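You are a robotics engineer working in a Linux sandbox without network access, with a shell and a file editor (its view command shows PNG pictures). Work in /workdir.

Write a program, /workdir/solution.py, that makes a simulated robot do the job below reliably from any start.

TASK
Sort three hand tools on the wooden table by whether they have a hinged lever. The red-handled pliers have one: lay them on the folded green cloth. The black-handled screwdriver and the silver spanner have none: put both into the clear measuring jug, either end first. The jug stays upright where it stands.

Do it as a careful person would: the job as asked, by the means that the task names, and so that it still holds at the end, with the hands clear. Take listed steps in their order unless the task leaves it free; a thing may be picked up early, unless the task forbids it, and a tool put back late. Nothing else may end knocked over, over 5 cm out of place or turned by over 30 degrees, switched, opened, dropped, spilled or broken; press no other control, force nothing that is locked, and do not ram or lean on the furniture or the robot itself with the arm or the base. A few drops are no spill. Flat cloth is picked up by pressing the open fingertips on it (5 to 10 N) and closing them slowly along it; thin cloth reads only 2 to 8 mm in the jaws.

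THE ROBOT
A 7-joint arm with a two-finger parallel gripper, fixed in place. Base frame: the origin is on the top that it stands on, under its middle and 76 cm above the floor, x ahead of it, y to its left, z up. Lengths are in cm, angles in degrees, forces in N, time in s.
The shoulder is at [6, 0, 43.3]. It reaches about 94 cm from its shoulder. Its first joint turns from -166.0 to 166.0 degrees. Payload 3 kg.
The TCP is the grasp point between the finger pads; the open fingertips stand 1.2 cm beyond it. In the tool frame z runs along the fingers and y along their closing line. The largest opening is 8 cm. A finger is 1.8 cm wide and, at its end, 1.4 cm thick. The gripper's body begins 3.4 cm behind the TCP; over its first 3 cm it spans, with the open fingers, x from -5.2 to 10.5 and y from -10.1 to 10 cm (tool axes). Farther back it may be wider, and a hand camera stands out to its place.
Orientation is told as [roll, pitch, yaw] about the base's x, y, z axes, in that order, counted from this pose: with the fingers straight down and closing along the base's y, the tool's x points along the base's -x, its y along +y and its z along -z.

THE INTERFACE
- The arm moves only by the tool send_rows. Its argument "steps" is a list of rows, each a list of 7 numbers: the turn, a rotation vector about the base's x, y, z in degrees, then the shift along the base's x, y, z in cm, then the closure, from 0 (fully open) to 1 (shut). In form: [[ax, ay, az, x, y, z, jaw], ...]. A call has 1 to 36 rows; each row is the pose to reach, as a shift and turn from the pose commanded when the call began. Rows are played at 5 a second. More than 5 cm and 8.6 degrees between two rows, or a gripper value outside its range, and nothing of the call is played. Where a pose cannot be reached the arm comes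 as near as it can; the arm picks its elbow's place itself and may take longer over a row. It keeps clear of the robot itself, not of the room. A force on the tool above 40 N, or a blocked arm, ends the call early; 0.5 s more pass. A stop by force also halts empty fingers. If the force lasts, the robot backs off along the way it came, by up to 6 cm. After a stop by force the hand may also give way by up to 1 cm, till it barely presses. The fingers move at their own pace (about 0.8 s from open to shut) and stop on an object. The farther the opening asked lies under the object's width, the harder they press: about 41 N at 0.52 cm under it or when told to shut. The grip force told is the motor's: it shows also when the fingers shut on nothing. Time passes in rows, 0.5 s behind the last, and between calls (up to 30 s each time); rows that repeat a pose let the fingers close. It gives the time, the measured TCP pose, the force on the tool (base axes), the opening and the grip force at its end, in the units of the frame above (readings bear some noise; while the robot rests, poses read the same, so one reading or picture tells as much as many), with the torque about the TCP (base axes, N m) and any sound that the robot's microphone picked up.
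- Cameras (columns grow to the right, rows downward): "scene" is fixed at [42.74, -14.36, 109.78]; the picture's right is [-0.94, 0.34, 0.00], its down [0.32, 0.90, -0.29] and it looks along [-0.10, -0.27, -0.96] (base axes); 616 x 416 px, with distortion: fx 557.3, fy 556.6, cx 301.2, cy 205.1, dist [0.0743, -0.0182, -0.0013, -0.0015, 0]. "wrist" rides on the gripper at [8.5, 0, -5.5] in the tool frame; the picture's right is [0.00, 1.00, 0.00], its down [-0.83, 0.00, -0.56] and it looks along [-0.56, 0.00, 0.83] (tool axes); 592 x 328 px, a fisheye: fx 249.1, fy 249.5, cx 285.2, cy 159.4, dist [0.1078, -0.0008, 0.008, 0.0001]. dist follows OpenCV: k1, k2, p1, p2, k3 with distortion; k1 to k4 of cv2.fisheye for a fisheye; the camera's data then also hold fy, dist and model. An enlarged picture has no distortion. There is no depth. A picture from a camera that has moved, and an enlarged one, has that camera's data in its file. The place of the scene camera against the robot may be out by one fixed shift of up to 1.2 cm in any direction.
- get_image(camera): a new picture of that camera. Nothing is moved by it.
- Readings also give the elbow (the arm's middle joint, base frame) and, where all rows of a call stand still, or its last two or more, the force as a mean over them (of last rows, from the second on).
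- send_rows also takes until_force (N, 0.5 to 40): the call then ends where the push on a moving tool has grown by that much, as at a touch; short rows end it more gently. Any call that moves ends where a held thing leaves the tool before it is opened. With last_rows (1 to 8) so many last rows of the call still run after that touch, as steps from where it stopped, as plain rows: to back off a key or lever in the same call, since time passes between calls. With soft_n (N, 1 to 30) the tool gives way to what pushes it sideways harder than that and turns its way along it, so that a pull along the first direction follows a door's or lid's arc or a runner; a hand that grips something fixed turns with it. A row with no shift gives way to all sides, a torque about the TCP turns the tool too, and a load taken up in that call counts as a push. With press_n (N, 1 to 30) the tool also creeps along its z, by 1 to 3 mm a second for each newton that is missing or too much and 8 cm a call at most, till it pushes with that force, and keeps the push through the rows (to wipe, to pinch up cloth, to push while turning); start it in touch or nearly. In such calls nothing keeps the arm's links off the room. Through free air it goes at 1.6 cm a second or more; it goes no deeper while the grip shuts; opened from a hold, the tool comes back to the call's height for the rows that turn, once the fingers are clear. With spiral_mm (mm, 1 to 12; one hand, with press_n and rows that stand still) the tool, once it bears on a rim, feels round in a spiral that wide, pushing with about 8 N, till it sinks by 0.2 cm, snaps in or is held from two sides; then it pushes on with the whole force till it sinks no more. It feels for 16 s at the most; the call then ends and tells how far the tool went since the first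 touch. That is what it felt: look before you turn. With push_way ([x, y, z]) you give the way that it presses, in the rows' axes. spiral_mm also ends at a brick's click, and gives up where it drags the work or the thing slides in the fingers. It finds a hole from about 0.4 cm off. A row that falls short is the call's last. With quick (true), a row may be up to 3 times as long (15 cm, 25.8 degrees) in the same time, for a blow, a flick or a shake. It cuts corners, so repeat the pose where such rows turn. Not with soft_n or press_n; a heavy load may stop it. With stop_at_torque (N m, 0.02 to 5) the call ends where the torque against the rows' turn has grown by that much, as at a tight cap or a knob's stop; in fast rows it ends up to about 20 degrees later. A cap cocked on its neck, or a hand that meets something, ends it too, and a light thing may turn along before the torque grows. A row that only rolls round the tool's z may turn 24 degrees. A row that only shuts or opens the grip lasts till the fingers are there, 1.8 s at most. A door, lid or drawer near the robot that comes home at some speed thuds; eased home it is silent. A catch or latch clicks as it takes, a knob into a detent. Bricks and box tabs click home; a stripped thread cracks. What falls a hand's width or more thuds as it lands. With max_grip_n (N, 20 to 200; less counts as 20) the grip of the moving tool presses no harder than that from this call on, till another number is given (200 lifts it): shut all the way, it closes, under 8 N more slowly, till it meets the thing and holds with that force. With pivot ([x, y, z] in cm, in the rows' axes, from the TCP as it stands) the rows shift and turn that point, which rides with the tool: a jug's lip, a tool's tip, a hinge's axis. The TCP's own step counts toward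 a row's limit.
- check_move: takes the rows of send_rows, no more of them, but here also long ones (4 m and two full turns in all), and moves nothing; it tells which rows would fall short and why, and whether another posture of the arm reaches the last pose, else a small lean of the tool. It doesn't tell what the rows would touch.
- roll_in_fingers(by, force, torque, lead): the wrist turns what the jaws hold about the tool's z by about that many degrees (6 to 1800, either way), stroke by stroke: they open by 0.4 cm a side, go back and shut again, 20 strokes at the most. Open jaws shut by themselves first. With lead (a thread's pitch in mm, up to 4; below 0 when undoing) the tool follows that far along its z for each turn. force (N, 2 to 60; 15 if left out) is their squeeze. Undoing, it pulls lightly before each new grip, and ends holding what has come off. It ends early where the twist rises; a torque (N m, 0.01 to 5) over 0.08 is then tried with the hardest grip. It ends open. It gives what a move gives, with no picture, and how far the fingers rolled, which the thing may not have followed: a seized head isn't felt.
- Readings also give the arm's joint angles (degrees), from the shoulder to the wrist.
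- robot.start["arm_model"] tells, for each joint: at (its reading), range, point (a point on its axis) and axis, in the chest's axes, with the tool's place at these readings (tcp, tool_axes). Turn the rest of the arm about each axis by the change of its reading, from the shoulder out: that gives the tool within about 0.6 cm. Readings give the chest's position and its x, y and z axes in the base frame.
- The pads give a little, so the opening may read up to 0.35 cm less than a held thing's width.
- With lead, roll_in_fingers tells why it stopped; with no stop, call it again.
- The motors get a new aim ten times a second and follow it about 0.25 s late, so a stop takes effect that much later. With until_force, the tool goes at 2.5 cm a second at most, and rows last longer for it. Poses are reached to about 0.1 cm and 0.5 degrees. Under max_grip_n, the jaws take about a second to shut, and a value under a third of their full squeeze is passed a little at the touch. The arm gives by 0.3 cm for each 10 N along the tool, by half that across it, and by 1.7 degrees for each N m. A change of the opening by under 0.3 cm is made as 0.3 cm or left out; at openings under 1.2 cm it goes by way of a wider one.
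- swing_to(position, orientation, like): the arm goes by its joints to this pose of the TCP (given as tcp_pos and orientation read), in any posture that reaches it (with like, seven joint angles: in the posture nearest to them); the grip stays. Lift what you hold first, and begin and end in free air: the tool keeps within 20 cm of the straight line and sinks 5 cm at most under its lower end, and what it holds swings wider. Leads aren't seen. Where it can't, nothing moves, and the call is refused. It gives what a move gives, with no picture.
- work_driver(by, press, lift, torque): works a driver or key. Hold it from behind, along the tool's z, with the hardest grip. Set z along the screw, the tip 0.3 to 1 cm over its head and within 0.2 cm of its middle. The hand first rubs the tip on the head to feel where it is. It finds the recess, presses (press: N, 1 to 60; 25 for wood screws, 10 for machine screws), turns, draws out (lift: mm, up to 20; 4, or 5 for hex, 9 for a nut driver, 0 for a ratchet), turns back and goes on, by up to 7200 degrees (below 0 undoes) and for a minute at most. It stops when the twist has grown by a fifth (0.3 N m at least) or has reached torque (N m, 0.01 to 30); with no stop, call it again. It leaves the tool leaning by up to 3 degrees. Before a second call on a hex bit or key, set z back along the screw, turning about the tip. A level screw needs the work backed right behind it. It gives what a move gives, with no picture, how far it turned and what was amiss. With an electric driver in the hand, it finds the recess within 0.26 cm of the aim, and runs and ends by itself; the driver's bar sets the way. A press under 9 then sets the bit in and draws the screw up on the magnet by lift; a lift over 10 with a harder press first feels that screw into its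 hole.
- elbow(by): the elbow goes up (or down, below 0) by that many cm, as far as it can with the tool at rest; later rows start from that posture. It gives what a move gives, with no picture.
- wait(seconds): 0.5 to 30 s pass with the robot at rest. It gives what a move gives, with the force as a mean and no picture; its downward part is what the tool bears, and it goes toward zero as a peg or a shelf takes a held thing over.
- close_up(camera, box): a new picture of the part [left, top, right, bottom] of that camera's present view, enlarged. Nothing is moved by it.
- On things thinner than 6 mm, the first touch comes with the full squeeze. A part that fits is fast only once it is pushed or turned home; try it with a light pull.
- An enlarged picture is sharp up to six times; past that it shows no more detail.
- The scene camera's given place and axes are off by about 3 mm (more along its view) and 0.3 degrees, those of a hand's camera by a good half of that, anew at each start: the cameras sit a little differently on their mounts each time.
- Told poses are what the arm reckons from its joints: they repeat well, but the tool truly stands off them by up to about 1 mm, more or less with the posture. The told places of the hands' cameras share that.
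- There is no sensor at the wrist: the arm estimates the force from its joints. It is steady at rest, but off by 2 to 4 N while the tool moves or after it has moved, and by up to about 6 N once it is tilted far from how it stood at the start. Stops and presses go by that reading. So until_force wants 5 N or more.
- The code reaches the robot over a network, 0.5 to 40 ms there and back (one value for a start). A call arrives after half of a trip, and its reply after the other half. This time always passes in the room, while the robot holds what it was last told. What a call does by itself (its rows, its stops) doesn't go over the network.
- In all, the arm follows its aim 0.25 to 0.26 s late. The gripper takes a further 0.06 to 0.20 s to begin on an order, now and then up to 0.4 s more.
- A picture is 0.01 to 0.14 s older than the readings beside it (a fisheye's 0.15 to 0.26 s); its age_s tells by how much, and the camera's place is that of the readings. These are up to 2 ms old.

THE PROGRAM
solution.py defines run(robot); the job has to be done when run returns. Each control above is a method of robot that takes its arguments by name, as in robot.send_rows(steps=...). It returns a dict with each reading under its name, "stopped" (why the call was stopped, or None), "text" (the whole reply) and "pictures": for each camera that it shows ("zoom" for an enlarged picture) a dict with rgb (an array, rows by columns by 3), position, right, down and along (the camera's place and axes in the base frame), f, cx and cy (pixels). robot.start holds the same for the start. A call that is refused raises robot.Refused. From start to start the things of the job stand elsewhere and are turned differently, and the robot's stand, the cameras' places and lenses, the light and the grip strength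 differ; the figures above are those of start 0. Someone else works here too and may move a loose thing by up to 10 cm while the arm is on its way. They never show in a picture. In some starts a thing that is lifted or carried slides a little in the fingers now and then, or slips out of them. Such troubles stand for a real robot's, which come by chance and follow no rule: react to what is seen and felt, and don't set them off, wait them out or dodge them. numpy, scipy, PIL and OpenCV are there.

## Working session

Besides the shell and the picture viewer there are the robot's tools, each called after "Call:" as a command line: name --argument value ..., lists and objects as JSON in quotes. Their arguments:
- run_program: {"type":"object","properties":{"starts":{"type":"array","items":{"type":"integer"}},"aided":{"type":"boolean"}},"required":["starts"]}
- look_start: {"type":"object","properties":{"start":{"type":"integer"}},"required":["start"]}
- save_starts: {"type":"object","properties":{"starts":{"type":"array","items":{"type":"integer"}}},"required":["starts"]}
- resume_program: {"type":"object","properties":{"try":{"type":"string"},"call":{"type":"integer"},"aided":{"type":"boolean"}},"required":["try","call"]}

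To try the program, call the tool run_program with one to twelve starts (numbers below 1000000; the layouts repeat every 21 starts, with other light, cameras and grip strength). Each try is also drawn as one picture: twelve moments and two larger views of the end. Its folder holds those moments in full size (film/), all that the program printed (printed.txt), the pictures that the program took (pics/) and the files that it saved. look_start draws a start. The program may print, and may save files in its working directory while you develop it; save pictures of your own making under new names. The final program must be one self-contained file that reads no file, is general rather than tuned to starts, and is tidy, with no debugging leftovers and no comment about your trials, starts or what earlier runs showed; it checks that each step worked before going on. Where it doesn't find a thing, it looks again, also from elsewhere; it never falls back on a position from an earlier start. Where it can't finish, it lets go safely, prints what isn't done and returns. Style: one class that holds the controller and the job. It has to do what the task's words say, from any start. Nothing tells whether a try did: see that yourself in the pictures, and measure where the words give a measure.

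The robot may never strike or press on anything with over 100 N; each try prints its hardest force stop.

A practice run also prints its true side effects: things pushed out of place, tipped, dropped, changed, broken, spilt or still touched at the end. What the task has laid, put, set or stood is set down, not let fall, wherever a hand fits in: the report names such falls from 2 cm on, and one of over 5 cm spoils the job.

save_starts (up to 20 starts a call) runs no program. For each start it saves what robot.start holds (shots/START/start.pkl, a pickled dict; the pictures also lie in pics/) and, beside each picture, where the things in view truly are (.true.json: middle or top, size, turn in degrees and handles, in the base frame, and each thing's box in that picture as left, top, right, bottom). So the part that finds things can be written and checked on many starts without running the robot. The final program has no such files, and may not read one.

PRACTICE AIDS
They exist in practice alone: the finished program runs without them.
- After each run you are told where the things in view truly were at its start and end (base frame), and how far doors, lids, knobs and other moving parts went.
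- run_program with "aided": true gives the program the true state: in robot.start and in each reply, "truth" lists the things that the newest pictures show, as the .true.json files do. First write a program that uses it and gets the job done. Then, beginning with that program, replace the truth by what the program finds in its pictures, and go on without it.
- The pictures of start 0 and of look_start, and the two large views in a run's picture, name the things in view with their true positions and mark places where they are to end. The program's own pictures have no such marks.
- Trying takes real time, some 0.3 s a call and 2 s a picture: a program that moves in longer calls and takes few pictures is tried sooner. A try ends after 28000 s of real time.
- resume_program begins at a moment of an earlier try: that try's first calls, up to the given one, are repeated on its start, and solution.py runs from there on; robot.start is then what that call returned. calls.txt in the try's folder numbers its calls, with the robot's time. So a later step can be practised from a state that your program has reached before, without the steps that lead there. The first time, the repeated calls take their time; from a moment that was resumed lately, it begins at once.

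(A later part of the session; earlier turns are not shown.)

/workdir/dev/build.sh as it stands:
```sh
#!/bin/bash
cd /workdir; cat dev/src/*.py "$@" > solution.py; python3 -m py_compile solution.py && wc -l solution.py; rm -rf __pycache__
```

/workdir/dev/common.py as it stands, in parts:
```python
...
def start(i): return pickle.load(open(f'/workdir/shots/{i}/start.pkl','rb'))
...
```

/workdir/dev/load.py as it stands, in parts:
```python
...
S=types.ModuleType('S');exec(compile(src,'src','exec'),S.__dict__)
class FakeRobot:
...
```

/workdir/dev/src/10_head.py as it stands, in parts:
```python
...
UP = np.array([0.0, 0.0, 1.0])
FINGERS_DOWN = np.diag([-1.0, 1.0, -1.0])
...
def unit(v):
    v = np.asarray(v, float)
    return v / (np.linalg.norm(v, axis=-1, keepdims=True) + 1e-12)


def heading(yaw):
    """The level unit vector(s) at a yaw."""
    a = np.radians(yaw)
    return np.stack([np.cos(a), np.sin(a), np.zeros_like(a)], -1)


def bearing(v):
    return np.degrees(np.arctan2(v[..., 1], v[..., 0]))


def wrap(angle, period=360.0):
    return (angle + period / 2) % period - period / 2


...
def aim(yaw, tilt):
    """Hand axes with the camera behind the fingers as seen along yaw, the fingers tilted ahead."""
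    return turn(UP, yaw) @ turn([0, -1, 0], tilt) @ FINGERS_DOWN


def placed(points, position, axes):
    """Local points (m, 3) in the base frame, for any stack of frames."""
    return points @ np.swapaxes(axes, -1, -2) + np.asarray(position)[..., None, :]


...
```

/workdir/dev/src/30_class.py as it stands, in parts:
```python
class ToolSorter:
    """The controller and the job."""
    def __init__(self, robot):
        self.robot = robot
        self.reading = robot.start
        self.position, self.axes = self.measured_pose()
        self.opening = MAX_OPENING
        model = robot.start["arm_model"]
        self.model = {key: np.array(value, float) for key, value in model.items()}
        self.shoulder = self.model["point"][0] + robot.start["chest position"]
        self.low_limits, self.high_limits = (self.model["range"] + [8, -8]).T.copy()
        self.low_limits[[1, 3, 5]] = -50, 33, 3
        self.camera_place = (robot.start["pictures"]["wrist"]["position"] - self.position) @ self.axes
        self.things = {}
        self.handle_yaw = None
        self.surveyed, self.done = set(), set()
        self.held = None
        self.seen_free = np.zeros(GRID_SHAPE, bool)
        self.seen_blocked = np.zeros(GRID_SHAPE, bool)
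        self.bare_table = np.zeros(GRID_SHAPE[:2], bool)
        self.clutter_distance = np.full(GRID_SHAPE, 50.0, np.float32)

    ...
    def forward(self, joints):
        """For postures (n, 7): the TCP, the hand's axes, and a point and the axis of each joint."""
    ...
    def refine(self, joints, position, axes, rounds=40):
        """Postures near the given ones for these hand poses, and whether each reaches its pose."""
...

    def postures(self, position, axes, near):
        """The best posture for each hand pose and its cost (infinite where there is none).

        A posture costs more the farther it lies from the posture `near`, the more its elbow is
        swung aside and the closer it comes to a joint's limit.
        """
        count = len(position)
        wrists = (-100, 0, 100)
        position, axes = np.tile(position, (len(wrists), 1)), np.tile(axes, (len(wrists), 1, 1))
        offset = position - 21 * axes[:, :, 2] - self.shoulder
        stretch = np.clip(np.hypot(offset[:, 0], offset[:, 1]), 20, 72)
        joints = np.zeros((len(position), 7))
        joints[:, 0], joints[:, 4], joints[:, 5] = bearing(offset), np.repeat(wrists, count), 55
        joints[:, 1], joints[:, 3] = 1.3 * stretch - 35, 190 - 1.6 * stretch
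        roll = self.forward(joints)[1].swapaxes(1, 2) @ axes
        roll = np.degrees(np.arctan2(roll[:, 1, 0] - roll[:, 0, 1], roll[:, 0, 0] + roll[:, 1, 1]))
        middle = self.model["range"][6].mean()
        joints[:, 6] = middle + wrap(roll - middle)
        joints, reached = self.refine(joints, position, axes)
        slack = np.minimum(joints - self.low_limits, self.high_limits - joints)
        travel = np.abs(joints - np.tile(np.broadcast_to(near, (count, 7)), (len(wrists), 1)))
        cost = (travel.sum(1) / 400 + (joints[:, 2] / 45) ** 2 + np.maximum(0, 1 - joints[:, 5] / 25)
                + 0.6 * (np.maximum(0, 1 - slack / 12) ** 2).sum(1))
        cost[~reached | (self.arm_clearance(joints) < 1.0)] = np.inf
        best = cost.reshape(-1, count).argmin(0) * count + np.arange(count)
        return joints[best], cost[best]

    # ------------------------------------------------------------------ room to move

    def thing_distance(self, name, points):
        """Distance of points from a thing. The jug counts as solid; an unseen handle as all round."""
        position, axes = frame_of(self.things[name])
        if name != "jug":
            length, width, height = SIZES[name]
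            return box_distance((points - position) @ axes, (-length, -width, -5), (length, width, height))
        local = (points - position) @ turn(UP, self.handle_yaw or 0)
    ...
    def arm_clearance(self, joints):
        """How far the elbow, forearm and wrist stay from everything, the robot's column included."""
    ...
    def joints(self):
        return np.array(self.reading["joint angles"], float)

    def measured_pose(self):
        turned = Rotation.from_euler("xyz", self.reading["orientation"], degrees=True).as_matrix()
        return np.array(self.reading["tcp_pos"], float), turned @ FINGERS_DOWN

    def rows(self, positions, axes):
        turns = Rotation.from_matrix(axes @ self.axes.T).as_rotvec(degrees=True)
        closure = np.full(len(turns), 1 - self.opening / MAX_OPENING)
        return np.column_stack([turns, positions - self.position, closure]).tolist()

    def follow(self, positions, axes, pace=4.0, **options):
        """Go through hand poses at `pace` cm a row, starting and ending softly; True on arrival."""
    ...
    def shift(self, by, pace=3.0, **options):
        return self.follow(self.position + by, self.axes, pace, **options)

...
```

View /workdir/start0/pics/000_scene.png

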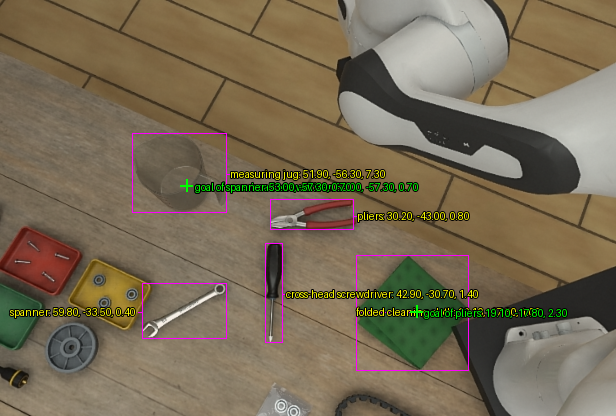

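```bash
cd /workdir; cat runs/011_start9/dev.txt | tail -40; cat runs/011_start9/printed.txt | tail -20; sed -n 80,100p runs/011_start9/calls.txt | cut -c1-400
```

```text
   72   confirm pliers #17 True [0.06 0.07 0.12]
   79   open 0.0 gap 4.79 [68.6  8.   1.5]
   79 take pliers -> True 
   82 still_held -> True 
   82 lift -> True 
  100   open 7.5 gap 7.48 [29.6 -5.3  3.6]
  103 lay_on_cloth -> True 
  103 plan spanner upright -> 6 
  103   travel FAILED [  10.   10.  -26.  166. -132.   11.   -5.] to [  1.  50.  -3.  93. 136.   3.  46.]
  103   travel FAILED [  10.   10.  -26.  166. -132.   11.   -5.] to [  2.  49.  -7.  95. 151.   9.  31.]
  108   travel other [  10.   10.  -26.  166. -132.   11.   -5.] to [ -34.   54.   20.   98. -102.    3. -103.] got [ -11.   54.   -4.   85. -132.  -13.  -56.]
  109   confirm spanner #21 True [ 0.03 -0.04 -0.09]
  115   open 0.0 gap 1.85 [73.2 -7.8  1.6]
  115 take spanner -> True 
  118 still_held -> True 
  118 lift -> True 
  119   travel FAILED [ -11.   54.   -4.   85. -133.  -12.  -55.] to [  4.  54.   1.  64. -85.  30.  99.]
  122   FOLLOW short stopped in row 11: the held thing left the tool; the commanded pose is now the measured one [76.  -6.8 14.6] goal [93.9  0.3 34. ] F [-3.2, -1.3, -3.5] ['reach', 'travel', 'travel']
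  122   travel FAILED [ -11.   54.   -4.   85. -133.  -12.  -55.] to [ -1.  54.  -1.  64.  84.  29. -99.]
  123 Traceback (most recent call last):
  File "solution.py", line 1230, in run
    try: s.run()
         ~~~~~^^
  File "solution.py", line 1169, in run
    if not any(self.advance(name, may_slide) for may_slide in (False, True) for name in left):
           ~~~^^^^^^^^^^^^^^^^^^^^^^^^^^^^^^^^^^^^^^^^^^^^^^^^^^^^^^^^^^^^^^^^^^^^^^^^^^^^^^^
  File "solution.py", line 1169, in <genexpr>
    if not any(self.advance(name, may_slide) for may_slide in (False, True) for name in left):
               ~~~~~~~~~~~~^^^^^^^^^^^^^^^^^
  File "solution.py", line 1143, in advance
    if self.lay_on_cloth() if name == "pliers" else self.stand_in_jug():
                                                    ~~~~~~~~~~~~~~~~~^^
  File "solution.py", line 1215, in g
    r=f(self,*a,**k)
  File "solution.py", line 1116, in stand_in_jug
    self.set_down(moves[index])
                  ~~~~~^^^^^^^
TypeError: list indices must be integers or slices, not NoneType

  123 end ['pliers']
ution.py", line 1169, in <genexpr>
    if not any(self.advance(name, may_slide) for may_slide in (False, True) for name in left):
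               ~~~~~~~~~~~~^^^^^^^^^^^^^^^^^
  File "solution.py", line 1143, in advance
    if self.lay_on_cloth() if name == "pliers" else self.stand_in_jug():
                                                    ~~~~~~~~~~~~~~~~~^^
  File "solution.py", line 1215, in g
    r=f(self,*a,**k)
  File "solution.py", line 1116, in stand_in_jug
    self.set_down(moves[index])
                  ~~~~~^^^^^^^
TypeError: list indices must be integers or slices, not NoneType

  123 end ['pliers'] real 138
80 104.0 s check_move
81 107.5 s send_rows
82 108.6 s wait
83 108.6 s get_image
84 110.6 s send_rows
85 113.1 s send_rows
86 115.2 s send_rows
87 117.9 s send_rows
88 119.0 s wait
89 119.0 s get_image
90 119.2 s check_move
91 119.4 s check_move
92 119.5 s check_move
93 119.6 s check_move
94 122.4 s send_rows
95 123.4 s wait
96 123.4 s get_image
97 123.5 s get_image
```

View /workdir/runs/011_start9/film.png

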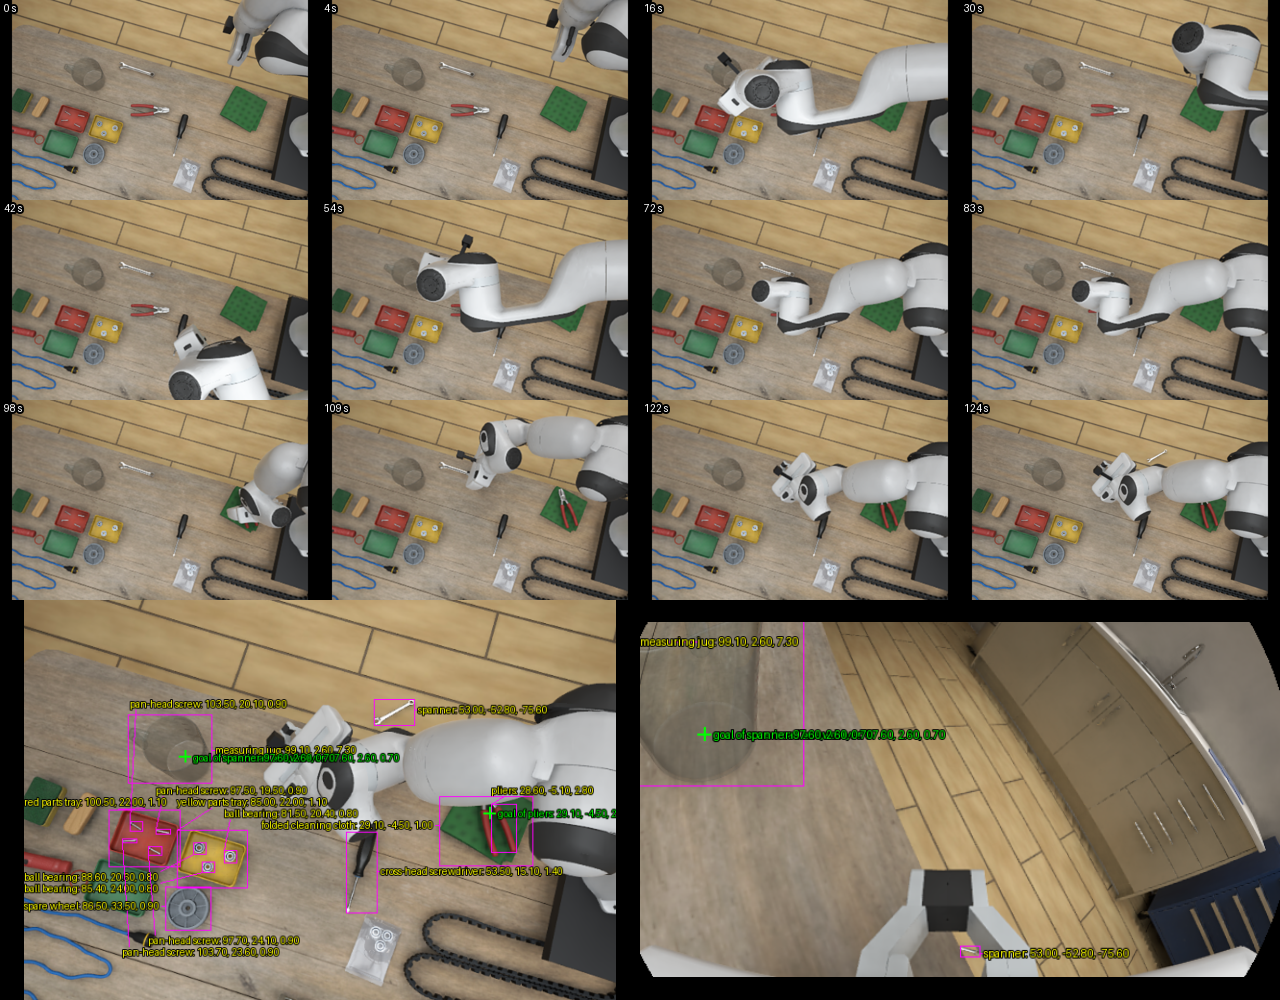

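```bash
cd /workdir; cat dev/probe_lib.py | head -80; cat > solution.py <<'E'
import numpy as np
from scipy.spatial.transform import Rotation as Ro
DOWN=np.diag([-1.,1,-1])
def run(robot):
    np.set_printoptions(precision=2,suppress=True)
    print(list(robot.start.keys()))
    r=robot.wait(seconds=3)
    def show(tag,r):
        g=robot.get_image(camera='wrist')
        t=[t for t in g.get('truth',[]) if t['name']=='spanner']
        R=Ro.from_euler('xyz',r['orientation'],degrees=True).as_matrix()@DOWN
        print(tag,r['time_s'],r['stopped'],r['tcp_pos'],'gap',r['finger_gap'],r['finger_force'],'q',r['joint angles'],[(np.array(x['centre'])-r['tcp_pos'])@R for x in t])
        return R
    R=show('rest',r)
    r=robot.send_rows(steps=[[0,0,0,-.5*k,2*k,0,1] for k in range(1,9)]+[[0,0,0,-4,16,0,1]]*2);R=show('in',r)
    r=robot.send_rows(steps=[[0,0,0,0,0,k,1] for k in range(1,9)]+[[0,0,0,0,0,8,1]]*2);R=show('up',r)
    for a in (-40,40,-40,40):
        r=robot.send_rows(steps=[[0,0,a*k/6,0,0,0,1] for k in range(1,7)]+[[0,0,a,0,0,0,1]]*2);R=show('yaw',r)
    for a in (-45,-45,45,45):
        r=robot.send_rows(steps=[[*(R[:,2]*a*k/6),0,0,0,1] for k in range(1,7)]+[[*(R[:,2]*a),0,0,0,1]]*2);R=show('roll',r)
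E
```

```text
import pickle, time, numpy as np
from scipy.spatial.transform import Rotation as Ro
DOWN=np.diag([-1.,1,-1])
def rot(o): return Ro.from_euler('xyz',o,degrees=True).as_matrix()@DOWN
def eul(R): return Ro.from_matrix(R@DOWN).as_euler('xyz',degrees=True).tolist()
def unit(v): v=np.asarray(v,float); return v/np.linalg.norm(v)
def frame(z,x):
    z=unit(z);x=np.asarray(x,float);x=unit(x-z*(x@z));return np.c_[x,np.cross(z,x),z]
class P:
    def __init__(s,robot):
        s.r=robot;s.log={};s.last=robot.start;s.p=np.array(s.last['tcp_pos']);s.R=rot(s.last['orientation']);s.jaw=0
    def keep(s,n,r):
        d={k:v for k,v in s.last.items() if k!='pictures'};d.update({k:v for k,v in r.items() if v is not None})
        d['pictures']={c:dict(p) for c,p in r['pictures'].items()};s.log[n]=d
    def swing(s,p,R,like=None):
        try:
            kw={} if like is None else {'like':like}
            s.last=s.r.swing_to(position=list(map(float,p)),orientation=eul(R),**kw);s.p=np.array(p,float);s.R=R;s.last=s.r.wait(seconds=0.5);return True
        except s.r.Refused as e: print('refused',e);return False
    def go(s,p,R=None,jaw=None,step=3,ang=6,hold=2,**kw):
        R=s.R if R is None else R; jaw=s.jaw if jaw is None else jaw
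        d=np.array(p,float)-s.p;w=Ro.from_matrix(R@s.R.T).as_rotvec(degrees=True)
        n=int(max(1,np.ceil(np.linalg.norm(d)/step),np.ceil(np.linalg.norm(w)/ang)))
        fr=[k/n for k in range(1,n+1)]+[1]*hold;f0=0
        while fr:
            c,fr=fr[:36],fr[36:]
            s.last=s.r.send_rows(steps=[[*(w*(f-f0)).tolist(),*(d*(f-f0)).tolist(),jaw] for f in c],**kw);f0=c[-1]
            if s.last['stopped']:break
        s.jaw=jaw
        if s.last['stopped']: print('STOP',s.last['stopped']);s.p=np.array(s.last['tcp_pos']);s.R=rot(s.last['orientation'])
        else: s.p=np.array(p,float);s.R=R
        pass
    def pic(s,n,cam): s.keep(n,s.r.get_image(camera=cam))
    def zoom(s,n,cam,box): s.keep(n,s.r.close_up(camera=cam,box=[int(b) for b in box]))
    def zoomat(s,n,X,half):
        c=s.r.start['pictures']['scene'];d=np.asarray(X)-c['position'];z=d@c['along']
        u=c['cx']+c['f']*(d@c['right'])/z;v=c['cy']+c['f']*(d@c['down'])/z;h=c['f']*half/z
        s.zoom(n,'scene',[max(0,u-h),max(0,v-h),min(616,u+h),min(416,v+h)])
    def save(s): pickle.dump(s.log,open('log.pkl','wb'))
```

Call:
resume_program --try "011_start9" --call 89 --aided true

```text
start 9: the program ran to its end; ended at 145 s after 22 calls; force stops 0; side effects: none; picture: runs/012_start9/film.png
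truly, at the start (base frame, cm): pliers middle [69.0, 9.0, 0.8], turned -163.0 degrees; folded cleaning cloth middle [29.2, -4.5, 1.0], turned -103.0 degrees; cross-head screwdriver middle [53.5, 15.1, 1.4], turned 90.0 degrees; measuring jug middle [99.1, 2.6, 7.3], turned 0.0 degrees; spanner middle [80.8, -7.9, 0.4], turned -1.0 degrees
truly, at the end (base frame, cm): pliers middle [28.6, -5.1, 2.8], turned -58.0 degrees; folded cleaning cloth middle [29.1, -4.5, 1.0], turned -103.0 degrees; cross-head screwdriver middle [53.5, 15.1, 1.4], turned 90.0 degrees; measuring jug middle [99.1, 2.6, 7.3], turned 0.0 degrees; spanner middle [77.9, 3.2, 0.4], turned -1.0 degrees; ball bearing middle [81.5, 20.4, 0.8], turned 0.0 degrees; yellow parts tray middle [85.0, 22.0, 1.1], turned 0.0 degrees; ball bearing middle [85.4, 24.0, 0.8], turned 0.0 degrees; ball bearing middle [88.6, 20.6, 0.8], turned 0.0 degrees; bagged ball bearing middle [46.6, 26.6, 0.5], turned 39.0 degrees; pan-head screw middle [97.5, 19.5, 0.9], turned 8.0 degrees; spare wheel middle [86.5, 33.5, 0.9], turned 0.0 degrees; bagged ball bearing middle [44.0, 26.6, 0.5], turned 20.0 degrees; pan-head screw middle [97.7, 24.1, 0.9], turned -10.0 degrees; bagged ball bearing middle [44.9, 29.0, 0.5], turned 0.0 degrees; zip bag of bearings middle [45.9, 30.1, 0.4]
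truly, parts that move: track link turns from 0 (shut) to 50 (open) degrees: -0 at the start, -0 to -0 on the way, -0 at the end; track link turns from 0 (shut) to 50 (open) degrees: -0 at the start, -0 to -0 on the way, -0 at the end; track link turns from 0 (shut) to 50 (open) degrees: -0 at the start, -0 to -0 on the way, -0 at the end; track link turns from 0 (shut) to 50 (open) degrees: -0 at the start, -0 to -0 on the way, -0 at the end; track link turns from 0 (shut) to 50 (open) degrees: -0 at the start, -0 to -0 on the way, -0 at the end; track link turns from 0 (shut) to 50 (open) degrees: 0 at the start, 0 to 0 on the way, 0 at the end; filter basket lid turns from 0 (shut) to 120 (open) degrees: 10.8 at the start, 10.8 to 10.8 on the way, 10.8 at the end; track link turns from 0 (shut) to 50 (open) degrees: 0 at the start, 0 to 0 on the way, 0 at the end
['stopped', 'text', 'time_s', 'tcp_pos', 'orientation', 'ft_force', 'moment', 'finger_gap', 'finger_force', 'joint angles', 'elbow', 'chest position', 'chest axes', 'taken', 'truth', 'pictures', 'arm_model']
rest 122.5 None [73.16, -7.77, 11.54] gap 1.85 23.3 q [-10.9, 54.1, -3.9, 84.9, -133.2, -12.5, -54.8] [array([ 5.75, -0.  ,  5.18])]
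in 124.6 stopped in row 8: the held thing left the tool; the commanded pose is now the measured one [69.6, 6.48, 11.55] gap 0.0 16.6 q [4.2, 46.6, -5.0, 99.1, -127.8, -2.4, -49.0] [array([ 0.95,  3.09, 13.91])]
up 127.2 None [69.56, 6.49, 19.59] gap 0.0 17.4 q [21.6, 40.0, -26.3, 102.2, -118.4, -14.5, -50.2] [array([-3.38,  3.06, 20.68])]
yaw 129.2 None [69.55, 6.49, 19.59] gap 0.0 16.9 q [42.8, 59.1, -44.6, 79.4, -163.3, -32.9, 46.8] [array([-3.17, -2.54, 20.79])]
yaw 131.3 None [69.55, 6.5, 19.52] gap 0.0 17.4 q [11.3, 39.9, -8.5, 94.6, -164.8, -13.2, -10.0] [array([-3.58,  3.68, 20.49])]
yaw 133.7 None [69.53, 6.46, 19.55] gap 0.0 16.9 q [43.1, 59.0, -44.7, 79.7, -163.6, -32.4, 47.3] [array([-3.26, -2.59, 20.74])]
yaw 135.9 None [69.58, 6.48, 19.59] gap 0.0 17.4 q [12.6, 39.8, -11.3, 95.3, -157.4, -13.3, -17.0] [array([-3.64,  3.57, 20.55])]
roll 138.0 None [69.62, 6.45, 19.58] gap 0.0 17.1 q [12.3, 40.0, -9.6, 94.3, -164.8, -13.5, -54.7] [array([-5.03, -0.14, 20.54])]
roll 140.2 None [69.62, 6.42, 19.54] gap 0.0 17.4 q [12.2, 40.2, -9.5, 94.1, -164.8, -13.7, -99.6] [array([-3.48, -3.54, 20.51])]
roll 142.4 None [69.58, 6.47, 19.56] gap 0.0 17.0 q [14.8, 39.7, -16.2, 97.3, -142.4, -13.4, -76.4] [array([-4.97, -0.14, 20.55])]
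roll 144.5 None [69.55, 6.46, 19.57] gap 0.0 17.5 q [15.1, 38.8, -19.3, 102.4, -120.2, -13.0, -54.8] [array([-3.6 ,  3.55, 20.55])]
```

```bash
cd /workdir
cat > dev/p_ik.py <<'E'


def run(robot):
    import pickle
    s=ToolSorter(robot);out=[]
    def tilt_to(p0,p1,yaw,t0,t1):
        parts=np.linspace(0,1,9)[1:]
        return s.follow(p0+(p1-p0)*parts[:,None],aim(yaw,t0+(t1-t0)*parts),4.0)
    def plain(b):
        q=np.array([b,0,0,110,0,60,-45]);p,a=(v[0] for v in s.forward(q[None])[:2])
        s.reading=robot.swing_to(position=p.tolist(),orientation=Rotation.from_matrix(a@FINGERS_DOWN).as_euler('xyz',degrees=True).tolist(),like=q.tolist());s.position,s.axes=s.measured_pose()
    b=-50
    s.shift(UP*8)
    for tilt,z in((51,32),(-39,24)):
      for r in(38,52,66,80):
        for d in(0,12,25,45,75,-20,-50,-90):
            yaw=b+d+(180 if tilt<0 else 0)
            if abs(s.joints[4])>25 or abs(s.joints[2])>25: s.shift(UP*(45-s.position[2]));plain(b)
            hub=s.shoulder*[1,1,0]+min(r,58)*heading(b)+z*UP;goal=s.shoulder*[1,1,0]+r*heading(b)+z*UP
            y0=bearing(-s.axes[:,0]);q7=s.joints[6]
            dy=[x for x in (wrap(yaw-y0),wrap(yaw-y0)-360,wrap(yaw-y0)+360) if -204<q7-x<114]
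            if not dy: continue
            parts=np.linspace(0,1,13)[1:]
            ok0=s.follow(s.position+(hub-s.position)*parts[:,None],aim(y0+dy[0]*parts,0*parts),4.0)
            q0=s.joints
            parts=np.linspace(0,1,9)[1:]
            txt=robot.check_move(steps=s.rows(hub+(goal-hub)*parts[:,None],aim(yaw,tilt*parts)))['text']
            ok=tilt_to(hub,goal,yaw,0,tilt);q1=s.joints
            if ok: ok2=tilt_to(goal,hub,yaw,tilt,0)
            else: ok2=s.follow(hub,aim(yaw,0.0))
            q2=s.joints
            out.append(dict(tilt=tilt,r=r,d=d,hub=hub,goal=goal,yaw=yaw,q0=q0,q1=q1,q2=q2,ok=(ok0,ok,ok2),txt=txt))
    pickle.dump(out,open('ik.pkl','wb'))
E
dev/build.sh dev/p_ik.py
```

```text
1203 solution.py
```

Call:
run_program --starts '[0]'

```text
start 0: the program ran to its end; ended at 734 s after 304 calls; force stops 0; side effects: none; picture: runs/013_start0/film.png
truly, at the start (base frame, cm): pliers middle [30.2, -43.0, 0.8], turned -11.0 degrees; folded cleaning cloth middle [19.1, -17.8, 1.0], turned 118.0 degrees; cross-head screwdriver middle [42.9, -30.7, 1.4], turned 68.0 degrees; measuring jug middle [51.9, -56.3, 7.3], turned 136.0 degrees; spanner middle [59.8, -33.5, 0.4], turned 10.0 degrees
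truly, at the end (base frame, cm): pliers middle [30.2, -43.0, 0.8], turned -11.0 degrees; folded cleaning cloth middle [19.1, -17.8, 1.0], turned 118.0 degrees; cross-head screwdriver middle [42.9, -30.7, 1.4], turned 68.0 degrees; measuring jug middle [51.9, -56.3, 7.3], turned 136.0 degrees; spanner middle [59.8, -33.5, 0.4], turned 10.0 degrees; ball bearing middle [68.5, -39.6, 0.8], turned -45.0 degrees; yellow parts tray middle [72.1, -41.0, 1.1], turned -45.0 degrees; ball bearing middle [73.7, -44.5, 0.8], turned -45.0 degrees; ball bearing middle [73.8, -39.9, 0.8], turned -45.0 degrees; bagged ball bearing middle [48.2, -10.6, 0.5], turned -6.0 degrees; bagged ball bearing middle [46.4, -8.8, 0.5], turned -25.0 degrees; track link middle [36.5, -7.1, 1.4], turned to -0.0 degrees (shut 0.0, open 50.0); pan-head screw middle [79.2, -51.6, 0.9], turned -37.0 degrees; zip bag of bearings middle [50.3, -7.6, 0.4]
truly, parts that move: track link turns from 0 (shut) to 50 (open) degrees: -0 at the start, -0 to -0 on the way, -0 at the end; track link turns from 0 (shut) to 50 (open) degrees: -0 at the start, -0 to -0 on the way, -0 at the end; track link turns from 0 (shut) to 50 (open) degrees: -0 at the start, -0 to -0 on the way, -0 at the end; track link turns from 0 (shut) to 50 (open) degrees: 0 at the start, 0 to 0 on the way, 0 at the end; track link turns from 0 (shut) to 50 (open) degrees: -0 at the start, -0 to -0 on the way, -0 at the end; track link turns from 0 (shut) to 50 (open) degrees: 0 at the start, 0 to 0 on the way, 0 at the end; track link turns from 0 (shut) to 50 (open) degrees: 0 at the start, 0 to 0 on the way, 0 at the end; track link turns from 0 (shut) to 50 (open) degrees: -0 at the start, -0 to -0 on the way, -0 at the end
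```

```bash
cd /workdir; python3 -c "
import pickle,numpy as np
np.set_printoptions(precision=0,suppress=True,linewidth=200)
for e in pickle.load(open('runs/013_start0/ik.pkl','rb')):
    print(e['tilt'],e['r'],e['d'],[int(x) for x in e['ok']],e['q0'][2:],e['q1'],e['q2'][2:],e['txt'][:60] if 'short' in e['txt'][:20] else '')
"
```

```text
51 38 0 [1, 1, 1] [ 16. 157.   8.  42.  -6.] [ -96.  -41.   66.  167.  142.   22. -107.] [ 54. 156.  33.  48. -24.] 
51 38 12 [1, 1, 1] [  2. 157.   1.  42. -12.] [ -75.  -27.   33.  166.  138.   20. -133.] [ 40. 157.  22.  44. -28.] 
51 38 25 [1, 1, 1] [ -0. 157.  -1.  42. -24.] [ -38.  -24.  -11.  166.  121.   17. -141.] [ 24. 157.  12.  43. -34.] 
51 38 45 [1, 1, 1] [ 20. 157.  10.  42. -52.] [ -40.  -24.  -19.  167.   86.   32. -130.] [ 20. 157.  10.  42. -52.] 
51 38 75 [1, 1, 1] [ 14. 157.   6.  42. -80.] [ -52.  -13.  -16.  156.   59.   59. -136.] [ 12. 157.   6.  42. -79.] 
51 38 -20 [1, 1, 1] [ 29. 157.  15.  43.   9.] [-103.  -59.   90.  165.  131.   16.  -59.] [ 64. 154.  43.  55. -12.] 
51 38 -50 [1, 1, 1] [  4. 157.   2.  42.  48.] [-101.  -76.   98.  166.   72.   26.   28.] [ 70. 153.  54.  64.  10.] 
51 38 -90 [1, 1, 1] [  7. 157.   4.  42.  87.] [-108.  -34.   78.  152.  -21.   52.  119.] [ 39. 157.  22.  44.  74.] 
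51 52 0 [1, 1, 1] [  4. 132.  -0.  44.   0.] [  45.   37.  -87.  143.  137.   25. -105.] [-86. 129.  43.  56. -30.] 
51 52 12 [1, 1, 1] [-14. 132.   1.  45. -12.] [ -32.    1.  -15.  138.  145.   12. -151.] [-14. 132.   1.  44. -12.] 
51 52 25 [1, 1, 1] [-14. 132.   1.  44. -26.] [ -35.   -0.  -14.  142.  118.   21. -135.] [-15. 132.   2.  44. -26.] 
51 52 45 [1, 1, 1] [-14. 132.   1.  45. -46.] [ -40.    1.  -16.  142.   91.   37. -128.] [-15. 132.   1.  44. -45.] 
51 52 75 [1, 1, 1] [-14. 132.   1.  44. -75.] [ -48.    8.  -16.  132.   65.   62. -133.] [-14. 132.   1.  44. -76.] 
51 52 -20 [1, 1, 1] [-19. 131.   1.  45.  20.] [ 46.  56. -80. 140. 127.  16. -63.] [-86. 128.  46.  58. -12.] 
51 52 -50 [1, 1, 1] [-17. 131.   2.  45.  48.] [ 47.  49. -84. 149.   8.   6.  67.] [-71. 131.  16.  46.  39.] 
51 52 -90 [1, 1, 1] [-20. 132.   2.  45.  88.] [ 29.  30. -69. 127. -26.  55. 118.] [-65. 131.  12.  45.  81.] 
51 66 0 [1, 1, 1] [-23. 119.   7.  48.  -5.] [-67.  25.  23. 129.  20. -26. -24.] [-30. 119.  10.  49.  -7.] 
51 66 12 [1, 1, 1] [-30. 119.  10.  49. -19.] [ -45.   21.   -1.  113.  125.    8. -129.] [-27. 119.   9.  48. -18.] 
51 66 25 [1, 1, 1] [-28. 119.   9.  48. -31.] [ -47.   19.   -2.  117.  104.   19. -120.] [-25. 119.   8.  48. -30.] 
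51 66 45 [1, 1, 1] [-24. 119.   8.  48. -51.] [ -49.   20.   -6.  116.   84.   39. -118.] [-24. 119.   8.  49. -50.] 
51 66 75 [1, 1, 1] [-20. 119.   6.  49. -79.] [ -55.   28.   -7.  102.   63.   66. -123.] [-20. 119.   7.  48. -80.] 
51 66 -20 [1, 1, 1] [-30. 119.  10.  48.  13.] [  3.  35. -54. 130.  -3. -17.  39.] [-28. 119.   9.  48.  14.] 
51 66 -50 [1, 1, 1] [-32. 119.  10.  49.  43.] [ 13.  40. -64. 120. -36.  17.  96.] [-31. 119.  10.  49.  43.] 
51 66 -90 [1, 1, 1] [-38. 119.  13.  49.  81.] [  2.  45. -50.  95. -20.  62. 110.] [-38. 119.  13.  49.  81.] 
51 80 0 [1, 1, 1] [-27. 119.   9.  48.  -6.] [-49.  42.   4.  96.  31.  -9. -30.] [-29. 119.   9.  48.  -6.] 
51 80 12 [1, 1, 1] [-29. 119.  10.  49. -19.] [-60.  42.  18.  90.  61.  -2. -75.] [-30. 119.  10.  48. -19.] 
51 80 25 [1, 1, 1] [-30. 119.  10.  49. -32.] [-53.  40.   6.  88.  74.  16. -92.] [-28. 119.   9.  48. -31.] 
51 80 45 [1, 1, 1] [-28. 119.   9.  49. -51.] [ -53.   42.   -2.   83.   70.   40. -100.] [-27. 119.   8.  48. -51.] 
51 80 75 [1, 1, 1] [-24. 119.   8.  49. -80.] [ -58.   55.   -3.   59.   57.   72. -107.] [-24. 119.   8.  48. -80.] 
51 80 -20 [1, 1, 1] [-37. 118.  13.  49.  11.] [-16.  49. -39.  96.  17.  -2.  21.] [-37. 119.  12.  49.  11.] 
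51 80 -50 [1, 1, 1] [-20. 119.   6.  48.  46.] [-14.  51. -43.  85. -26.  29.  85.] [-20. 119.   6.  48.  46.] 
51 80 -90 [1, 0, 1] [-25. 119.   8.  48.  85.] [-31.  76. -34.  25. -16.  90.  99.] [-23. 119.   7.  48.  84.] would fall short: row 8 (row 8: the arm is stretched; short 
-39 38 0 [1, 1, 1] [ -20.  160.   -5.   26. -177.] [  19.  -38.  -91.  162. -138.   27.  -79.] [ -85.  156.  -53.   40. -143.] 
-39 38 12 [1, 1, 1] [ -10.  160.   -2.   26. -190.] [  18.  -48.  -98.  162. -136.   23. -102.] [ -85.  156.  -54.   42. -154.] 
-39 38 75 [1, 1, 1] [  4. 160.   1.  26. 104.] [-48.  -3. -13. 156.  64.  44.  39.] [  3. 160.   0.  26. 105.] 
-39 38 -20 [1, 1, 1] [ -24.  160.   -6.   26. -156.] [ -54.   -5.    1.  159. -136.   15.  -30.] [ -15.  160.   -4.   26. -158.] 
-39 38 -50 [1, 1, 1] [ -13.  160.   -3.   26. -128.] [-50.  -6.   5. 161. -90.  30. -42.] [ -13.  160.   -3.   26. -128.] 
-39 38 -90 [1, 1, 1] [-10. 160.  -3.  26. -88.] [-40.   1.   3. 152. -52.  51. -36.] [-10. 160.  -2.  26. -88.] 
-39 52 0 [1, 1, 1] [  -3.  134.    1.   34. -181.] [ -53.   17.    3.  153.    1.  -29. -182.] [  -2.  134.    1.   33. -181.] 
-39 52 12 [1, 1, 1] [  -1.  134.    0.   34. -193.] [ -92.   22.   39.  152.    1.  -26. -202.] [  22.  134.  -10.   34. -185.] 
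-39 52 25 [1, 1, 1] [  24.  133.  -10.   34. -198.] [-108.   26.   48.  150.  -19.  -20. -204.] [  50.  133.  -27.   37. -186.] 
-39 52 75 [1, 1, 1] [ 14. 133.  -6.  34. 109.] [-91.  18.  33. 133.  51.  39.  53.] [ 14. 133.  -6.  34. 109.] 
-39 52 -20 [1, 1, 1] [  55.  132.  -32.   39. -138.] [ -85.   14.   31.  137. -119.   18.  -53.] [  51.  132.  -28.   37. -141.] 
-39 52 -50 [1, 1, 1] [  18.  133.   -8.   34. -124.] [-46.  12.  -1. 138. -82.  30. -53.] [  18.  133.   -8.   34. -123.] 
-39 52 -90 [1, 1, 1] [ 13. 133.  -5.  34. -86.] [-42.  18.   2. 126. -50.  56. -43.] [ 11. 134.  -5.  33. -86.] 
-39 66 0 [1, 1, 1] [  25.  120.  -15.   40. -169.] [ -42.   32.  -15.  123.  -34.  -16. -145.] [  29.  120.  -18.   40. -167.] 
-39 66 12 [1, 1, 1] [  32.  120.  -20.   40. -179.] [ -69.   32.   13.  123.  -31.  -13. -170.] [  34.  120.  -22.   40. -177.] 
-39 66 75 [1, 1, 1] [  9. 121.  -5.  38. 109.] [-84.  37.  30. 106.  32.  42.  72.] [  8. 121.  -5.  38. 108.] 
-39 66 -20 [1, 1, 1] [  54.  118.  -39.   47. -134.] [-81.  33.  30. 114. -99.  22. -79.] [  52.  119.  -37.   46. -136.] 
-39 66 -50 [1, 1, 1] [  12.  120.   -7.   39. -125.] [-34.  30. -14. 113. -61.  28. -72.] [  13.  121.   -8.   38. -125.] 
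-39 66 -90 [1, 1, 1] [  6. 121.  -3.  38. -88.] [-33.  38. -10.  96. -38.  60. -58.] [  6. 121.  -3.  38. -88.] 
-39 80 0 [1, 1, 1] [  21.  121.  -13.   39. -171.] [ -58.   48.    6.   90.  -27.    3. -159.] [  23.  121.  -14.   39. -170.] 
-39 80 12 [1, 1, 1] [  25.  121.  -16.   39. -181.] [ -70.   51.   21.   90.  -23.    5. -181.] [  25.  121.  -16.   39. -181.] 
-39 80 25 [1, 1, 1] [  27.  120.  -17.   40. -193.] [ -86.   59.   41.   87.  -35.   13. -193.] [  44.  120.  -30.   42. -185.] 
-39 80 75 [1, 1, 1] [  7. 121.  -4.  39. 108.] [-71.  62.  24.  60.  21.  58.  85.] [  7. 121.  -4.  38. 108.] 
-39 80 -20 [1, 1, 1] [  53.  118.  -39.   47. -134.] [ -72.   52.   27.   83.  -78.   27. -105.] [  52.  119.  -38.   46. -136.] 
-39 80 -50 [1, 1, 1] [  16.  121.  -10.   38. -123.] [-40.  51.  -8.  78. -45.  37. -91.] [  16.  121.  -10.   38. -123.] 
-39 80 -90 [1, 1, 1] [  9. 121.  -6.  38. -86.] [-39.  78.  -9.  24. -29.  85. -77.] [ 12. 122.  -6.  38. -86.] would fall short: row 8 (row 8: the arm is stretched; short 
```

```bash
cd /workdir; cp -r dev/src dev/src_old; python3 - <<'E'
import re
p='dev/src/10_head.py';s=open(p).read()
s=s.replace('''def placed(points''','''def yaw_and_swing(axes):
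    """Hand axes as the yaw of the upright hand and the rotation vector that then tilts it."""
    fingers = axes[..., 2]
    swing = unit(np.cross(fingers, UP)) * np.arccos(np.clip(-fingers[..., 2:], -1, 1))
    return bearing(Rotation.from_rotvec(-swing).apply(-axes[..., 0])), swing


def placed(points''')
open(p,'w').write(s)
p='dev/src/30_class.py';s=open(p).read()
a=s.index('    def postures(');b=s.index('    # ------------------------------------------------------------------ room to move')
s=s[:a]+'''    def wrist_roll(self, position, axes, near):
        """The angle of the last joint, the one nearest to `near`, once the hand is set upright."""
        return near + wrap(bearing(position - self.shoulder) - yaw_and_swing(axes)[0] - near)

    def postures(self, position, axes):
        """The posture in which the upright hand tilts into each pose, and its cost (infinite if none).

        A posture costs more the more it is twisted and the closer it comes to a joint's limit.
        """
        offset = position - 21 * axes[:, :, 2] - self.shoulder
        stretch = np.clip(np.hypot(offset[:, 0], offset[:, 1]), 20, 72)
        roll = self.wrist_roll(position, axes, self.mid_roll)
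        joints = np.zeros((len(position), 7))
        joints[:, 0], joints[:, 5], joints[:, 6] = bearing(offset), 55, roll
        joints[:, 1], joints[:, 3] = 1.3 * stretch - 35, 190 - 1.6 * stretch
        joints, reached = self.refine(joints, position, axes)
        slack = np.minimum(joints - self.low_limits, self.high_limits - joints)
        cost = (((roll - self.mid_roll) / 160) ** 4 + (joints[:, 2] / 60) ** 2 + (joints[:, 4] / 140) ** 2
                + np.clip(1 - joints[:, 5] / 25, 0, 1) + 0.6 * (np.maximum(0, 1 - slack / 12) ** 2).sum(1))
        return joints, np.where(reached & (self.arm_clearance(joints) > 1.0), cost, np.inf)

'''+s[b:]
s=s.replace("self.low_limits[[1, 3, 5]] = -50, 33, 3\n","self.low_limits[[1, 3]] = -50, 33\n        self.mid_roll = self.model[\"range\"][6].mean()\n")
open(p,'w').write(s)
E
cat > dev/t_ik.py <<'E'
from load import *
np.set_printoptions(precision=0,suppress=True,linewidth=200)
s=S.ToolSorter(FakeRobot(0));D=pickle.load(open('/workdir/runs/013_start0/ik.pkl','rb'))
P=np.array([e['goal'] for e in D]);A=np.array([S.aim(e['yaw'],e['tilt']) for e in D])
q,c=s.postures(P,A);r=s.wrist_roll(P,A,s.mid_roll)
for e,a,b,x in zip(D,q,c,r): print(e['tilt'],e['r'],e['d'],int(e['ok'][1]),e['q1'],a,round(b,1),round(x))
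E
cd dev; python3 t_ik.py
```

```text
51 38 0 1 [ -96.  -41.   66.  167.  142.   22. -107.] [  5. -24. -35. 166.  76. -25. -67.] inf 0
51 38 12 1 [ -75.  -27.   33.  166.  138.   20. -133.] [ -49.  -22.    3.  163.  147.   14. -153.] 1.9 -12
51 38 25 1 [ -38.  -24.  -11.  166.  121.   17. -141.] [ -42.  -24.   -7.  166.  121.   19. -140.] 1.6 -25
51 38 45 1 [ -40.  -24.  -19.  167.   86.   32. -130.] [ -62.  -22.    2.  166.   90.   40. -131.] inf -45
51 38 75 1 [ -52.  -13.  -16.  156.   59.   59. -136.] [ -69.  -12.    0.  156.   62.   62. -137.] 0.2 -75
51 38 -20 1 [-103.  -59.   90.  165.  131.   16.  -59.] [  -2.  -36.  -55.  166. -118.   37.  111.] inf 20
51 38 -50 1 [-101.  -76.   98.  166.   72.   26.   28.] [-95. -36.  58. 166. -51.  19. 111.] inf 50
51 38 -90 1 [-108.  -34.   78.  152.  -21.   52.  119.] [-110.  -42.   82.  153.  -10.   50.  111.] 3.0 90
51 52 0 1 [  45.   37.  -87.  143.  137.   25. -105.] [-50.   4.   0. 156.  -0. -25.  -0.] inf 0
51 52 12 1 [ -32.    1.  -15.  138.  145.   12. -151.] [  49.  -20. -103.  156.   -0.  -25.  -25.] inf -12
51 52 25 1 [ -35.   -0.  -14.  142.  118.   21. -135.] [ -49.   -0.   -1.  142.  118.   21. -135.] 0.9 -25
51 52 45 1 [ -40.    1.  -16.  142.   91.   37. -128.] [ -57.    1.    1.  142.   91.   37. -129.] 0.4 -45
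51 52 75 1 [ -48.    8.  -16.  132.   65.   62. -133.] [ -65.    8.    1.  132.   63.   60. -132.] 0.2 -75
51 52 -20 1 [ 46.  56. -80. 140. 127.  16. -63.] [  37.  -39.  -87.  147. -124.   48.  111.] 3.5 20
51 52 -50 1 [ 47.  49. -84. 149.   8.   6.  67.] [-29.   0. -14. 139. -72.  40. 111.] inf 50
51 52 -90 1 [ 29.  30. -69. 127. -26.  55. 118.] [ 34.  39. -75. 127. -16.  52. 111.] 2.7 90
51 66 0 1 [-67.  25.  23. 129.  20. -26. -24.] [-50.  23.   0. 131.  -0. -25.   0.] 1.6 0
51 66 12 1 [ -45.   21.   -1.  113.  125.    8. -129.] [-77.  26.  22. 129. -22. -23.   1.] 1.6 -12
51 66 25 1 [ -47.   19.   -2.  117.  104.   19. -120.] [-110.   43.   70.  123.   52.  -14.  -95.] 2.5 -25
51 66 45 1 [ -49.   20.   -6.  116.   84.   39. -118.] [ -57.   20.    3.  116.   82.   36. -118.] 0.3 -45
51 66 75 1 [ -55.   28.   -7.  102.   63.   66. -123.] [ -63.   28.    2.  103.   60.   63. -122.] 0.2 -75
51 66 -20 1 [  3.  35. -54. 130.  -3. -17.  39.] [  4.  36. -55. 130.  -3. -17.  39.] 1.9 20
51 66 -50 1 [ 13.  40. -64. 120. -36.  17.  96.] [ -3.  28. -46. 117. -60.  26. 111.] 1.5 50
51 66 -90 1 [  2.  45. -50.  95. -20.  62. 110.] [ -1.  44. -47.  95. -22.  63. 111.] 1.7 90
51 80 0 1 [-49.  42.   4.  96.  31.  -9. -30.] [-50.  41.   0.  98.  -0. -10.   0.] 1.0 0
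51 80 12 1 [-60.  42.  18.  90.  61.  -2. -75.] [-71.  44.  26.  97.   7.  -7. -29.] 1.2 -12
51 80 25 1 [-53.  40.   6.  88.  74.  16. -92.] [-63.  41.  19.  89.  64.  11. -88.] 0.9 -25
51 80 45 1 [ -53.   42.   -2.   83.   70.   40. -100.] [-57.  42.   4.  84.  66.  37. -99.] 0.2 -45
51 80 75 1 [ -58.   55.   -3.   59.   57.   72. -107.] [ -61.   55.    2.   59.   53.   71. -106.] 0.1 -75
51 80 -20 1 [-16.  49. -39.  96.  17.  -2.  21.] [-26.  44. -33.  94. -38.  -0.  67.] 1.4 20
51 80 -50 1 [-14.  51. -43.  85. -26.  29.  85.] [-42.  43.  -4.  81. -64.  43. 101.] 0.3 50
51 80 -90 0 [-31.  76. -34.  25. -16.  90.  99.] [-27.  73. -37.  33. -15.  85. 100.] inf 90
-39 38 0 1 [  19.  -38.  -91.  162. -138.   27.  -79.] [-115.    8.   80.  166.   45.  -25. -201.] inf -180
-39 38 12 1 [  18.  -48.  -98.  162. -136.   23. -102.] [ -54.    3.  -17.  166.  -57.  -25. -155.] inf -192
-39 38 75 1 [-48.  -3. -13. 156.  64.  44.  39.] [-62.  -2.   0. 156.  64.  44.  39.] 1.0 105
-39 38 -20 1 [ -54.   -5.    1.  159. -136.   15.  -30.] [-134.  -41.   83.  166.  -59.  -25.  -88.] inf -160
-39 38 -50 1 [-50.  -6.   5. 161. -90.  30. -42.] [-46.  -6.   1. 161. -90.  31. -42.] 0.7 -130
-39 38 -90 1 [-40.   1.   3. 152. -52.  51. -36.] [-37.   1.  -1. 152. -52.  51. -35.] 0.1 -90
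-39 52 0 1 [ -53.   17.    3.  153.    1.  -29. -182.] [ -50.   16.   -0.  152.   -0.  -25. -180.] inf -180
-39 52 12 1 [ -92.   22.   39.  152.    1.  -26. -202.] [ -91.   21.   38.  152.   -2.  -25. -200.] inf -192
-39 52 25 1 [-108.   26.   48.  150.  -19.  -20. -204.] [ -83.   22.   17.  145.  -53.  -25. -168.] 2.8 -205
-39 52 75 1 [-91.  18.  33. 133.  51.  39.  53.] [-60.  15.   2. 132.  60.  46.  48.] 1.0 105
-39 52 -20 1 [ -85.   14.   31.  137. -119.   18.  -53.] [ -15.   21.  -23.  149.   34.  -25. -180.] 2.1 -160
-39 52 -50 1 [-46.  12.  -1. 138. -82.  30. -53.] [-45.  12.  -2. 138. -82.  30. -52.] 0.4 -130
-39 52 -90 1 [-42.  18.   2. 126. -50.  56. -43.] [-39.  18.  -1. 127. -49.  55. -44.] 0.1 -90
-39 66 0 1 [ -42.   32.  -15.  123.  -34.  -16. -145.] [ -50.   30.    0.  126.   -0.  -15. -180.] 1.5 -180
-39 66 12 1 [ -69.   32.   13.  123.  -31.  -13. -170.] [ -72.   32.   18.  125.  -16.  -13. -184.] 1.8 -192
-39 66 75 1 [-84.  37.  30. 106.  32.  42.  72.] [-60.  33.   2. 103.  52.  51.  61.] 0.9 105
-39 66 -20 1 [-81.  33.  30. 114. -99.  22. -79.] [ -14.   36.  -35.  125.   -1.  -10. -147.] 1.6 -160
-39 66 -50 1 [-34.  30. -14. 113. -61.  28. -72.] [-43.  29.  -4. 112. -67.  31. -69.] 0.3 -130
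-39 66 -90 1 [-33.  38. -10.  96. -38.  60. -58.] [-40.  37.  -2.  96. -43.  62. -55.] 0.1 -90
-39 80 0 1 [ -58.   48.    6.   90.  -27.    3. -159.] [ -50.   48.    0.   92.    0.    1. -180.] 1.4 -180
-39 80 12 1 [ -70.   51.   21.   90.  -23.    5. -181.] [ -63.   49.   15.   91.    3.    3. -201.] 2.2 -192
-39 80 25 1 [ -86.   59.   41.   87.  -35.   13. -193.] [ -82.   56.   36.   88.  -23.   11. -201.] 2.6 -205
-39 80 75 1 [-71.  62.  24.  60.  21.  58.  85.] [-58.  60.   2.  58.  42.  64.  78.] 0.9 105
-39 80 -20 1 [ -72.   52.   27.   83.  -78.   27. -105.] [ -41.   48.  -13.   88.  -32.    9. -126.] 1.0 -160
-39 80 -50 1 [-40.  51.  -8.  78. -45.  37. -91.] [-43.  50.  -4.  77. -49.  38. -90.] 0.2 -130
-39 80 -90 1 [-39.  78.  -9.  24. -29.  85. -77.] [-35.  74. -19.  33. -20.  80. -77.] inf -90
```

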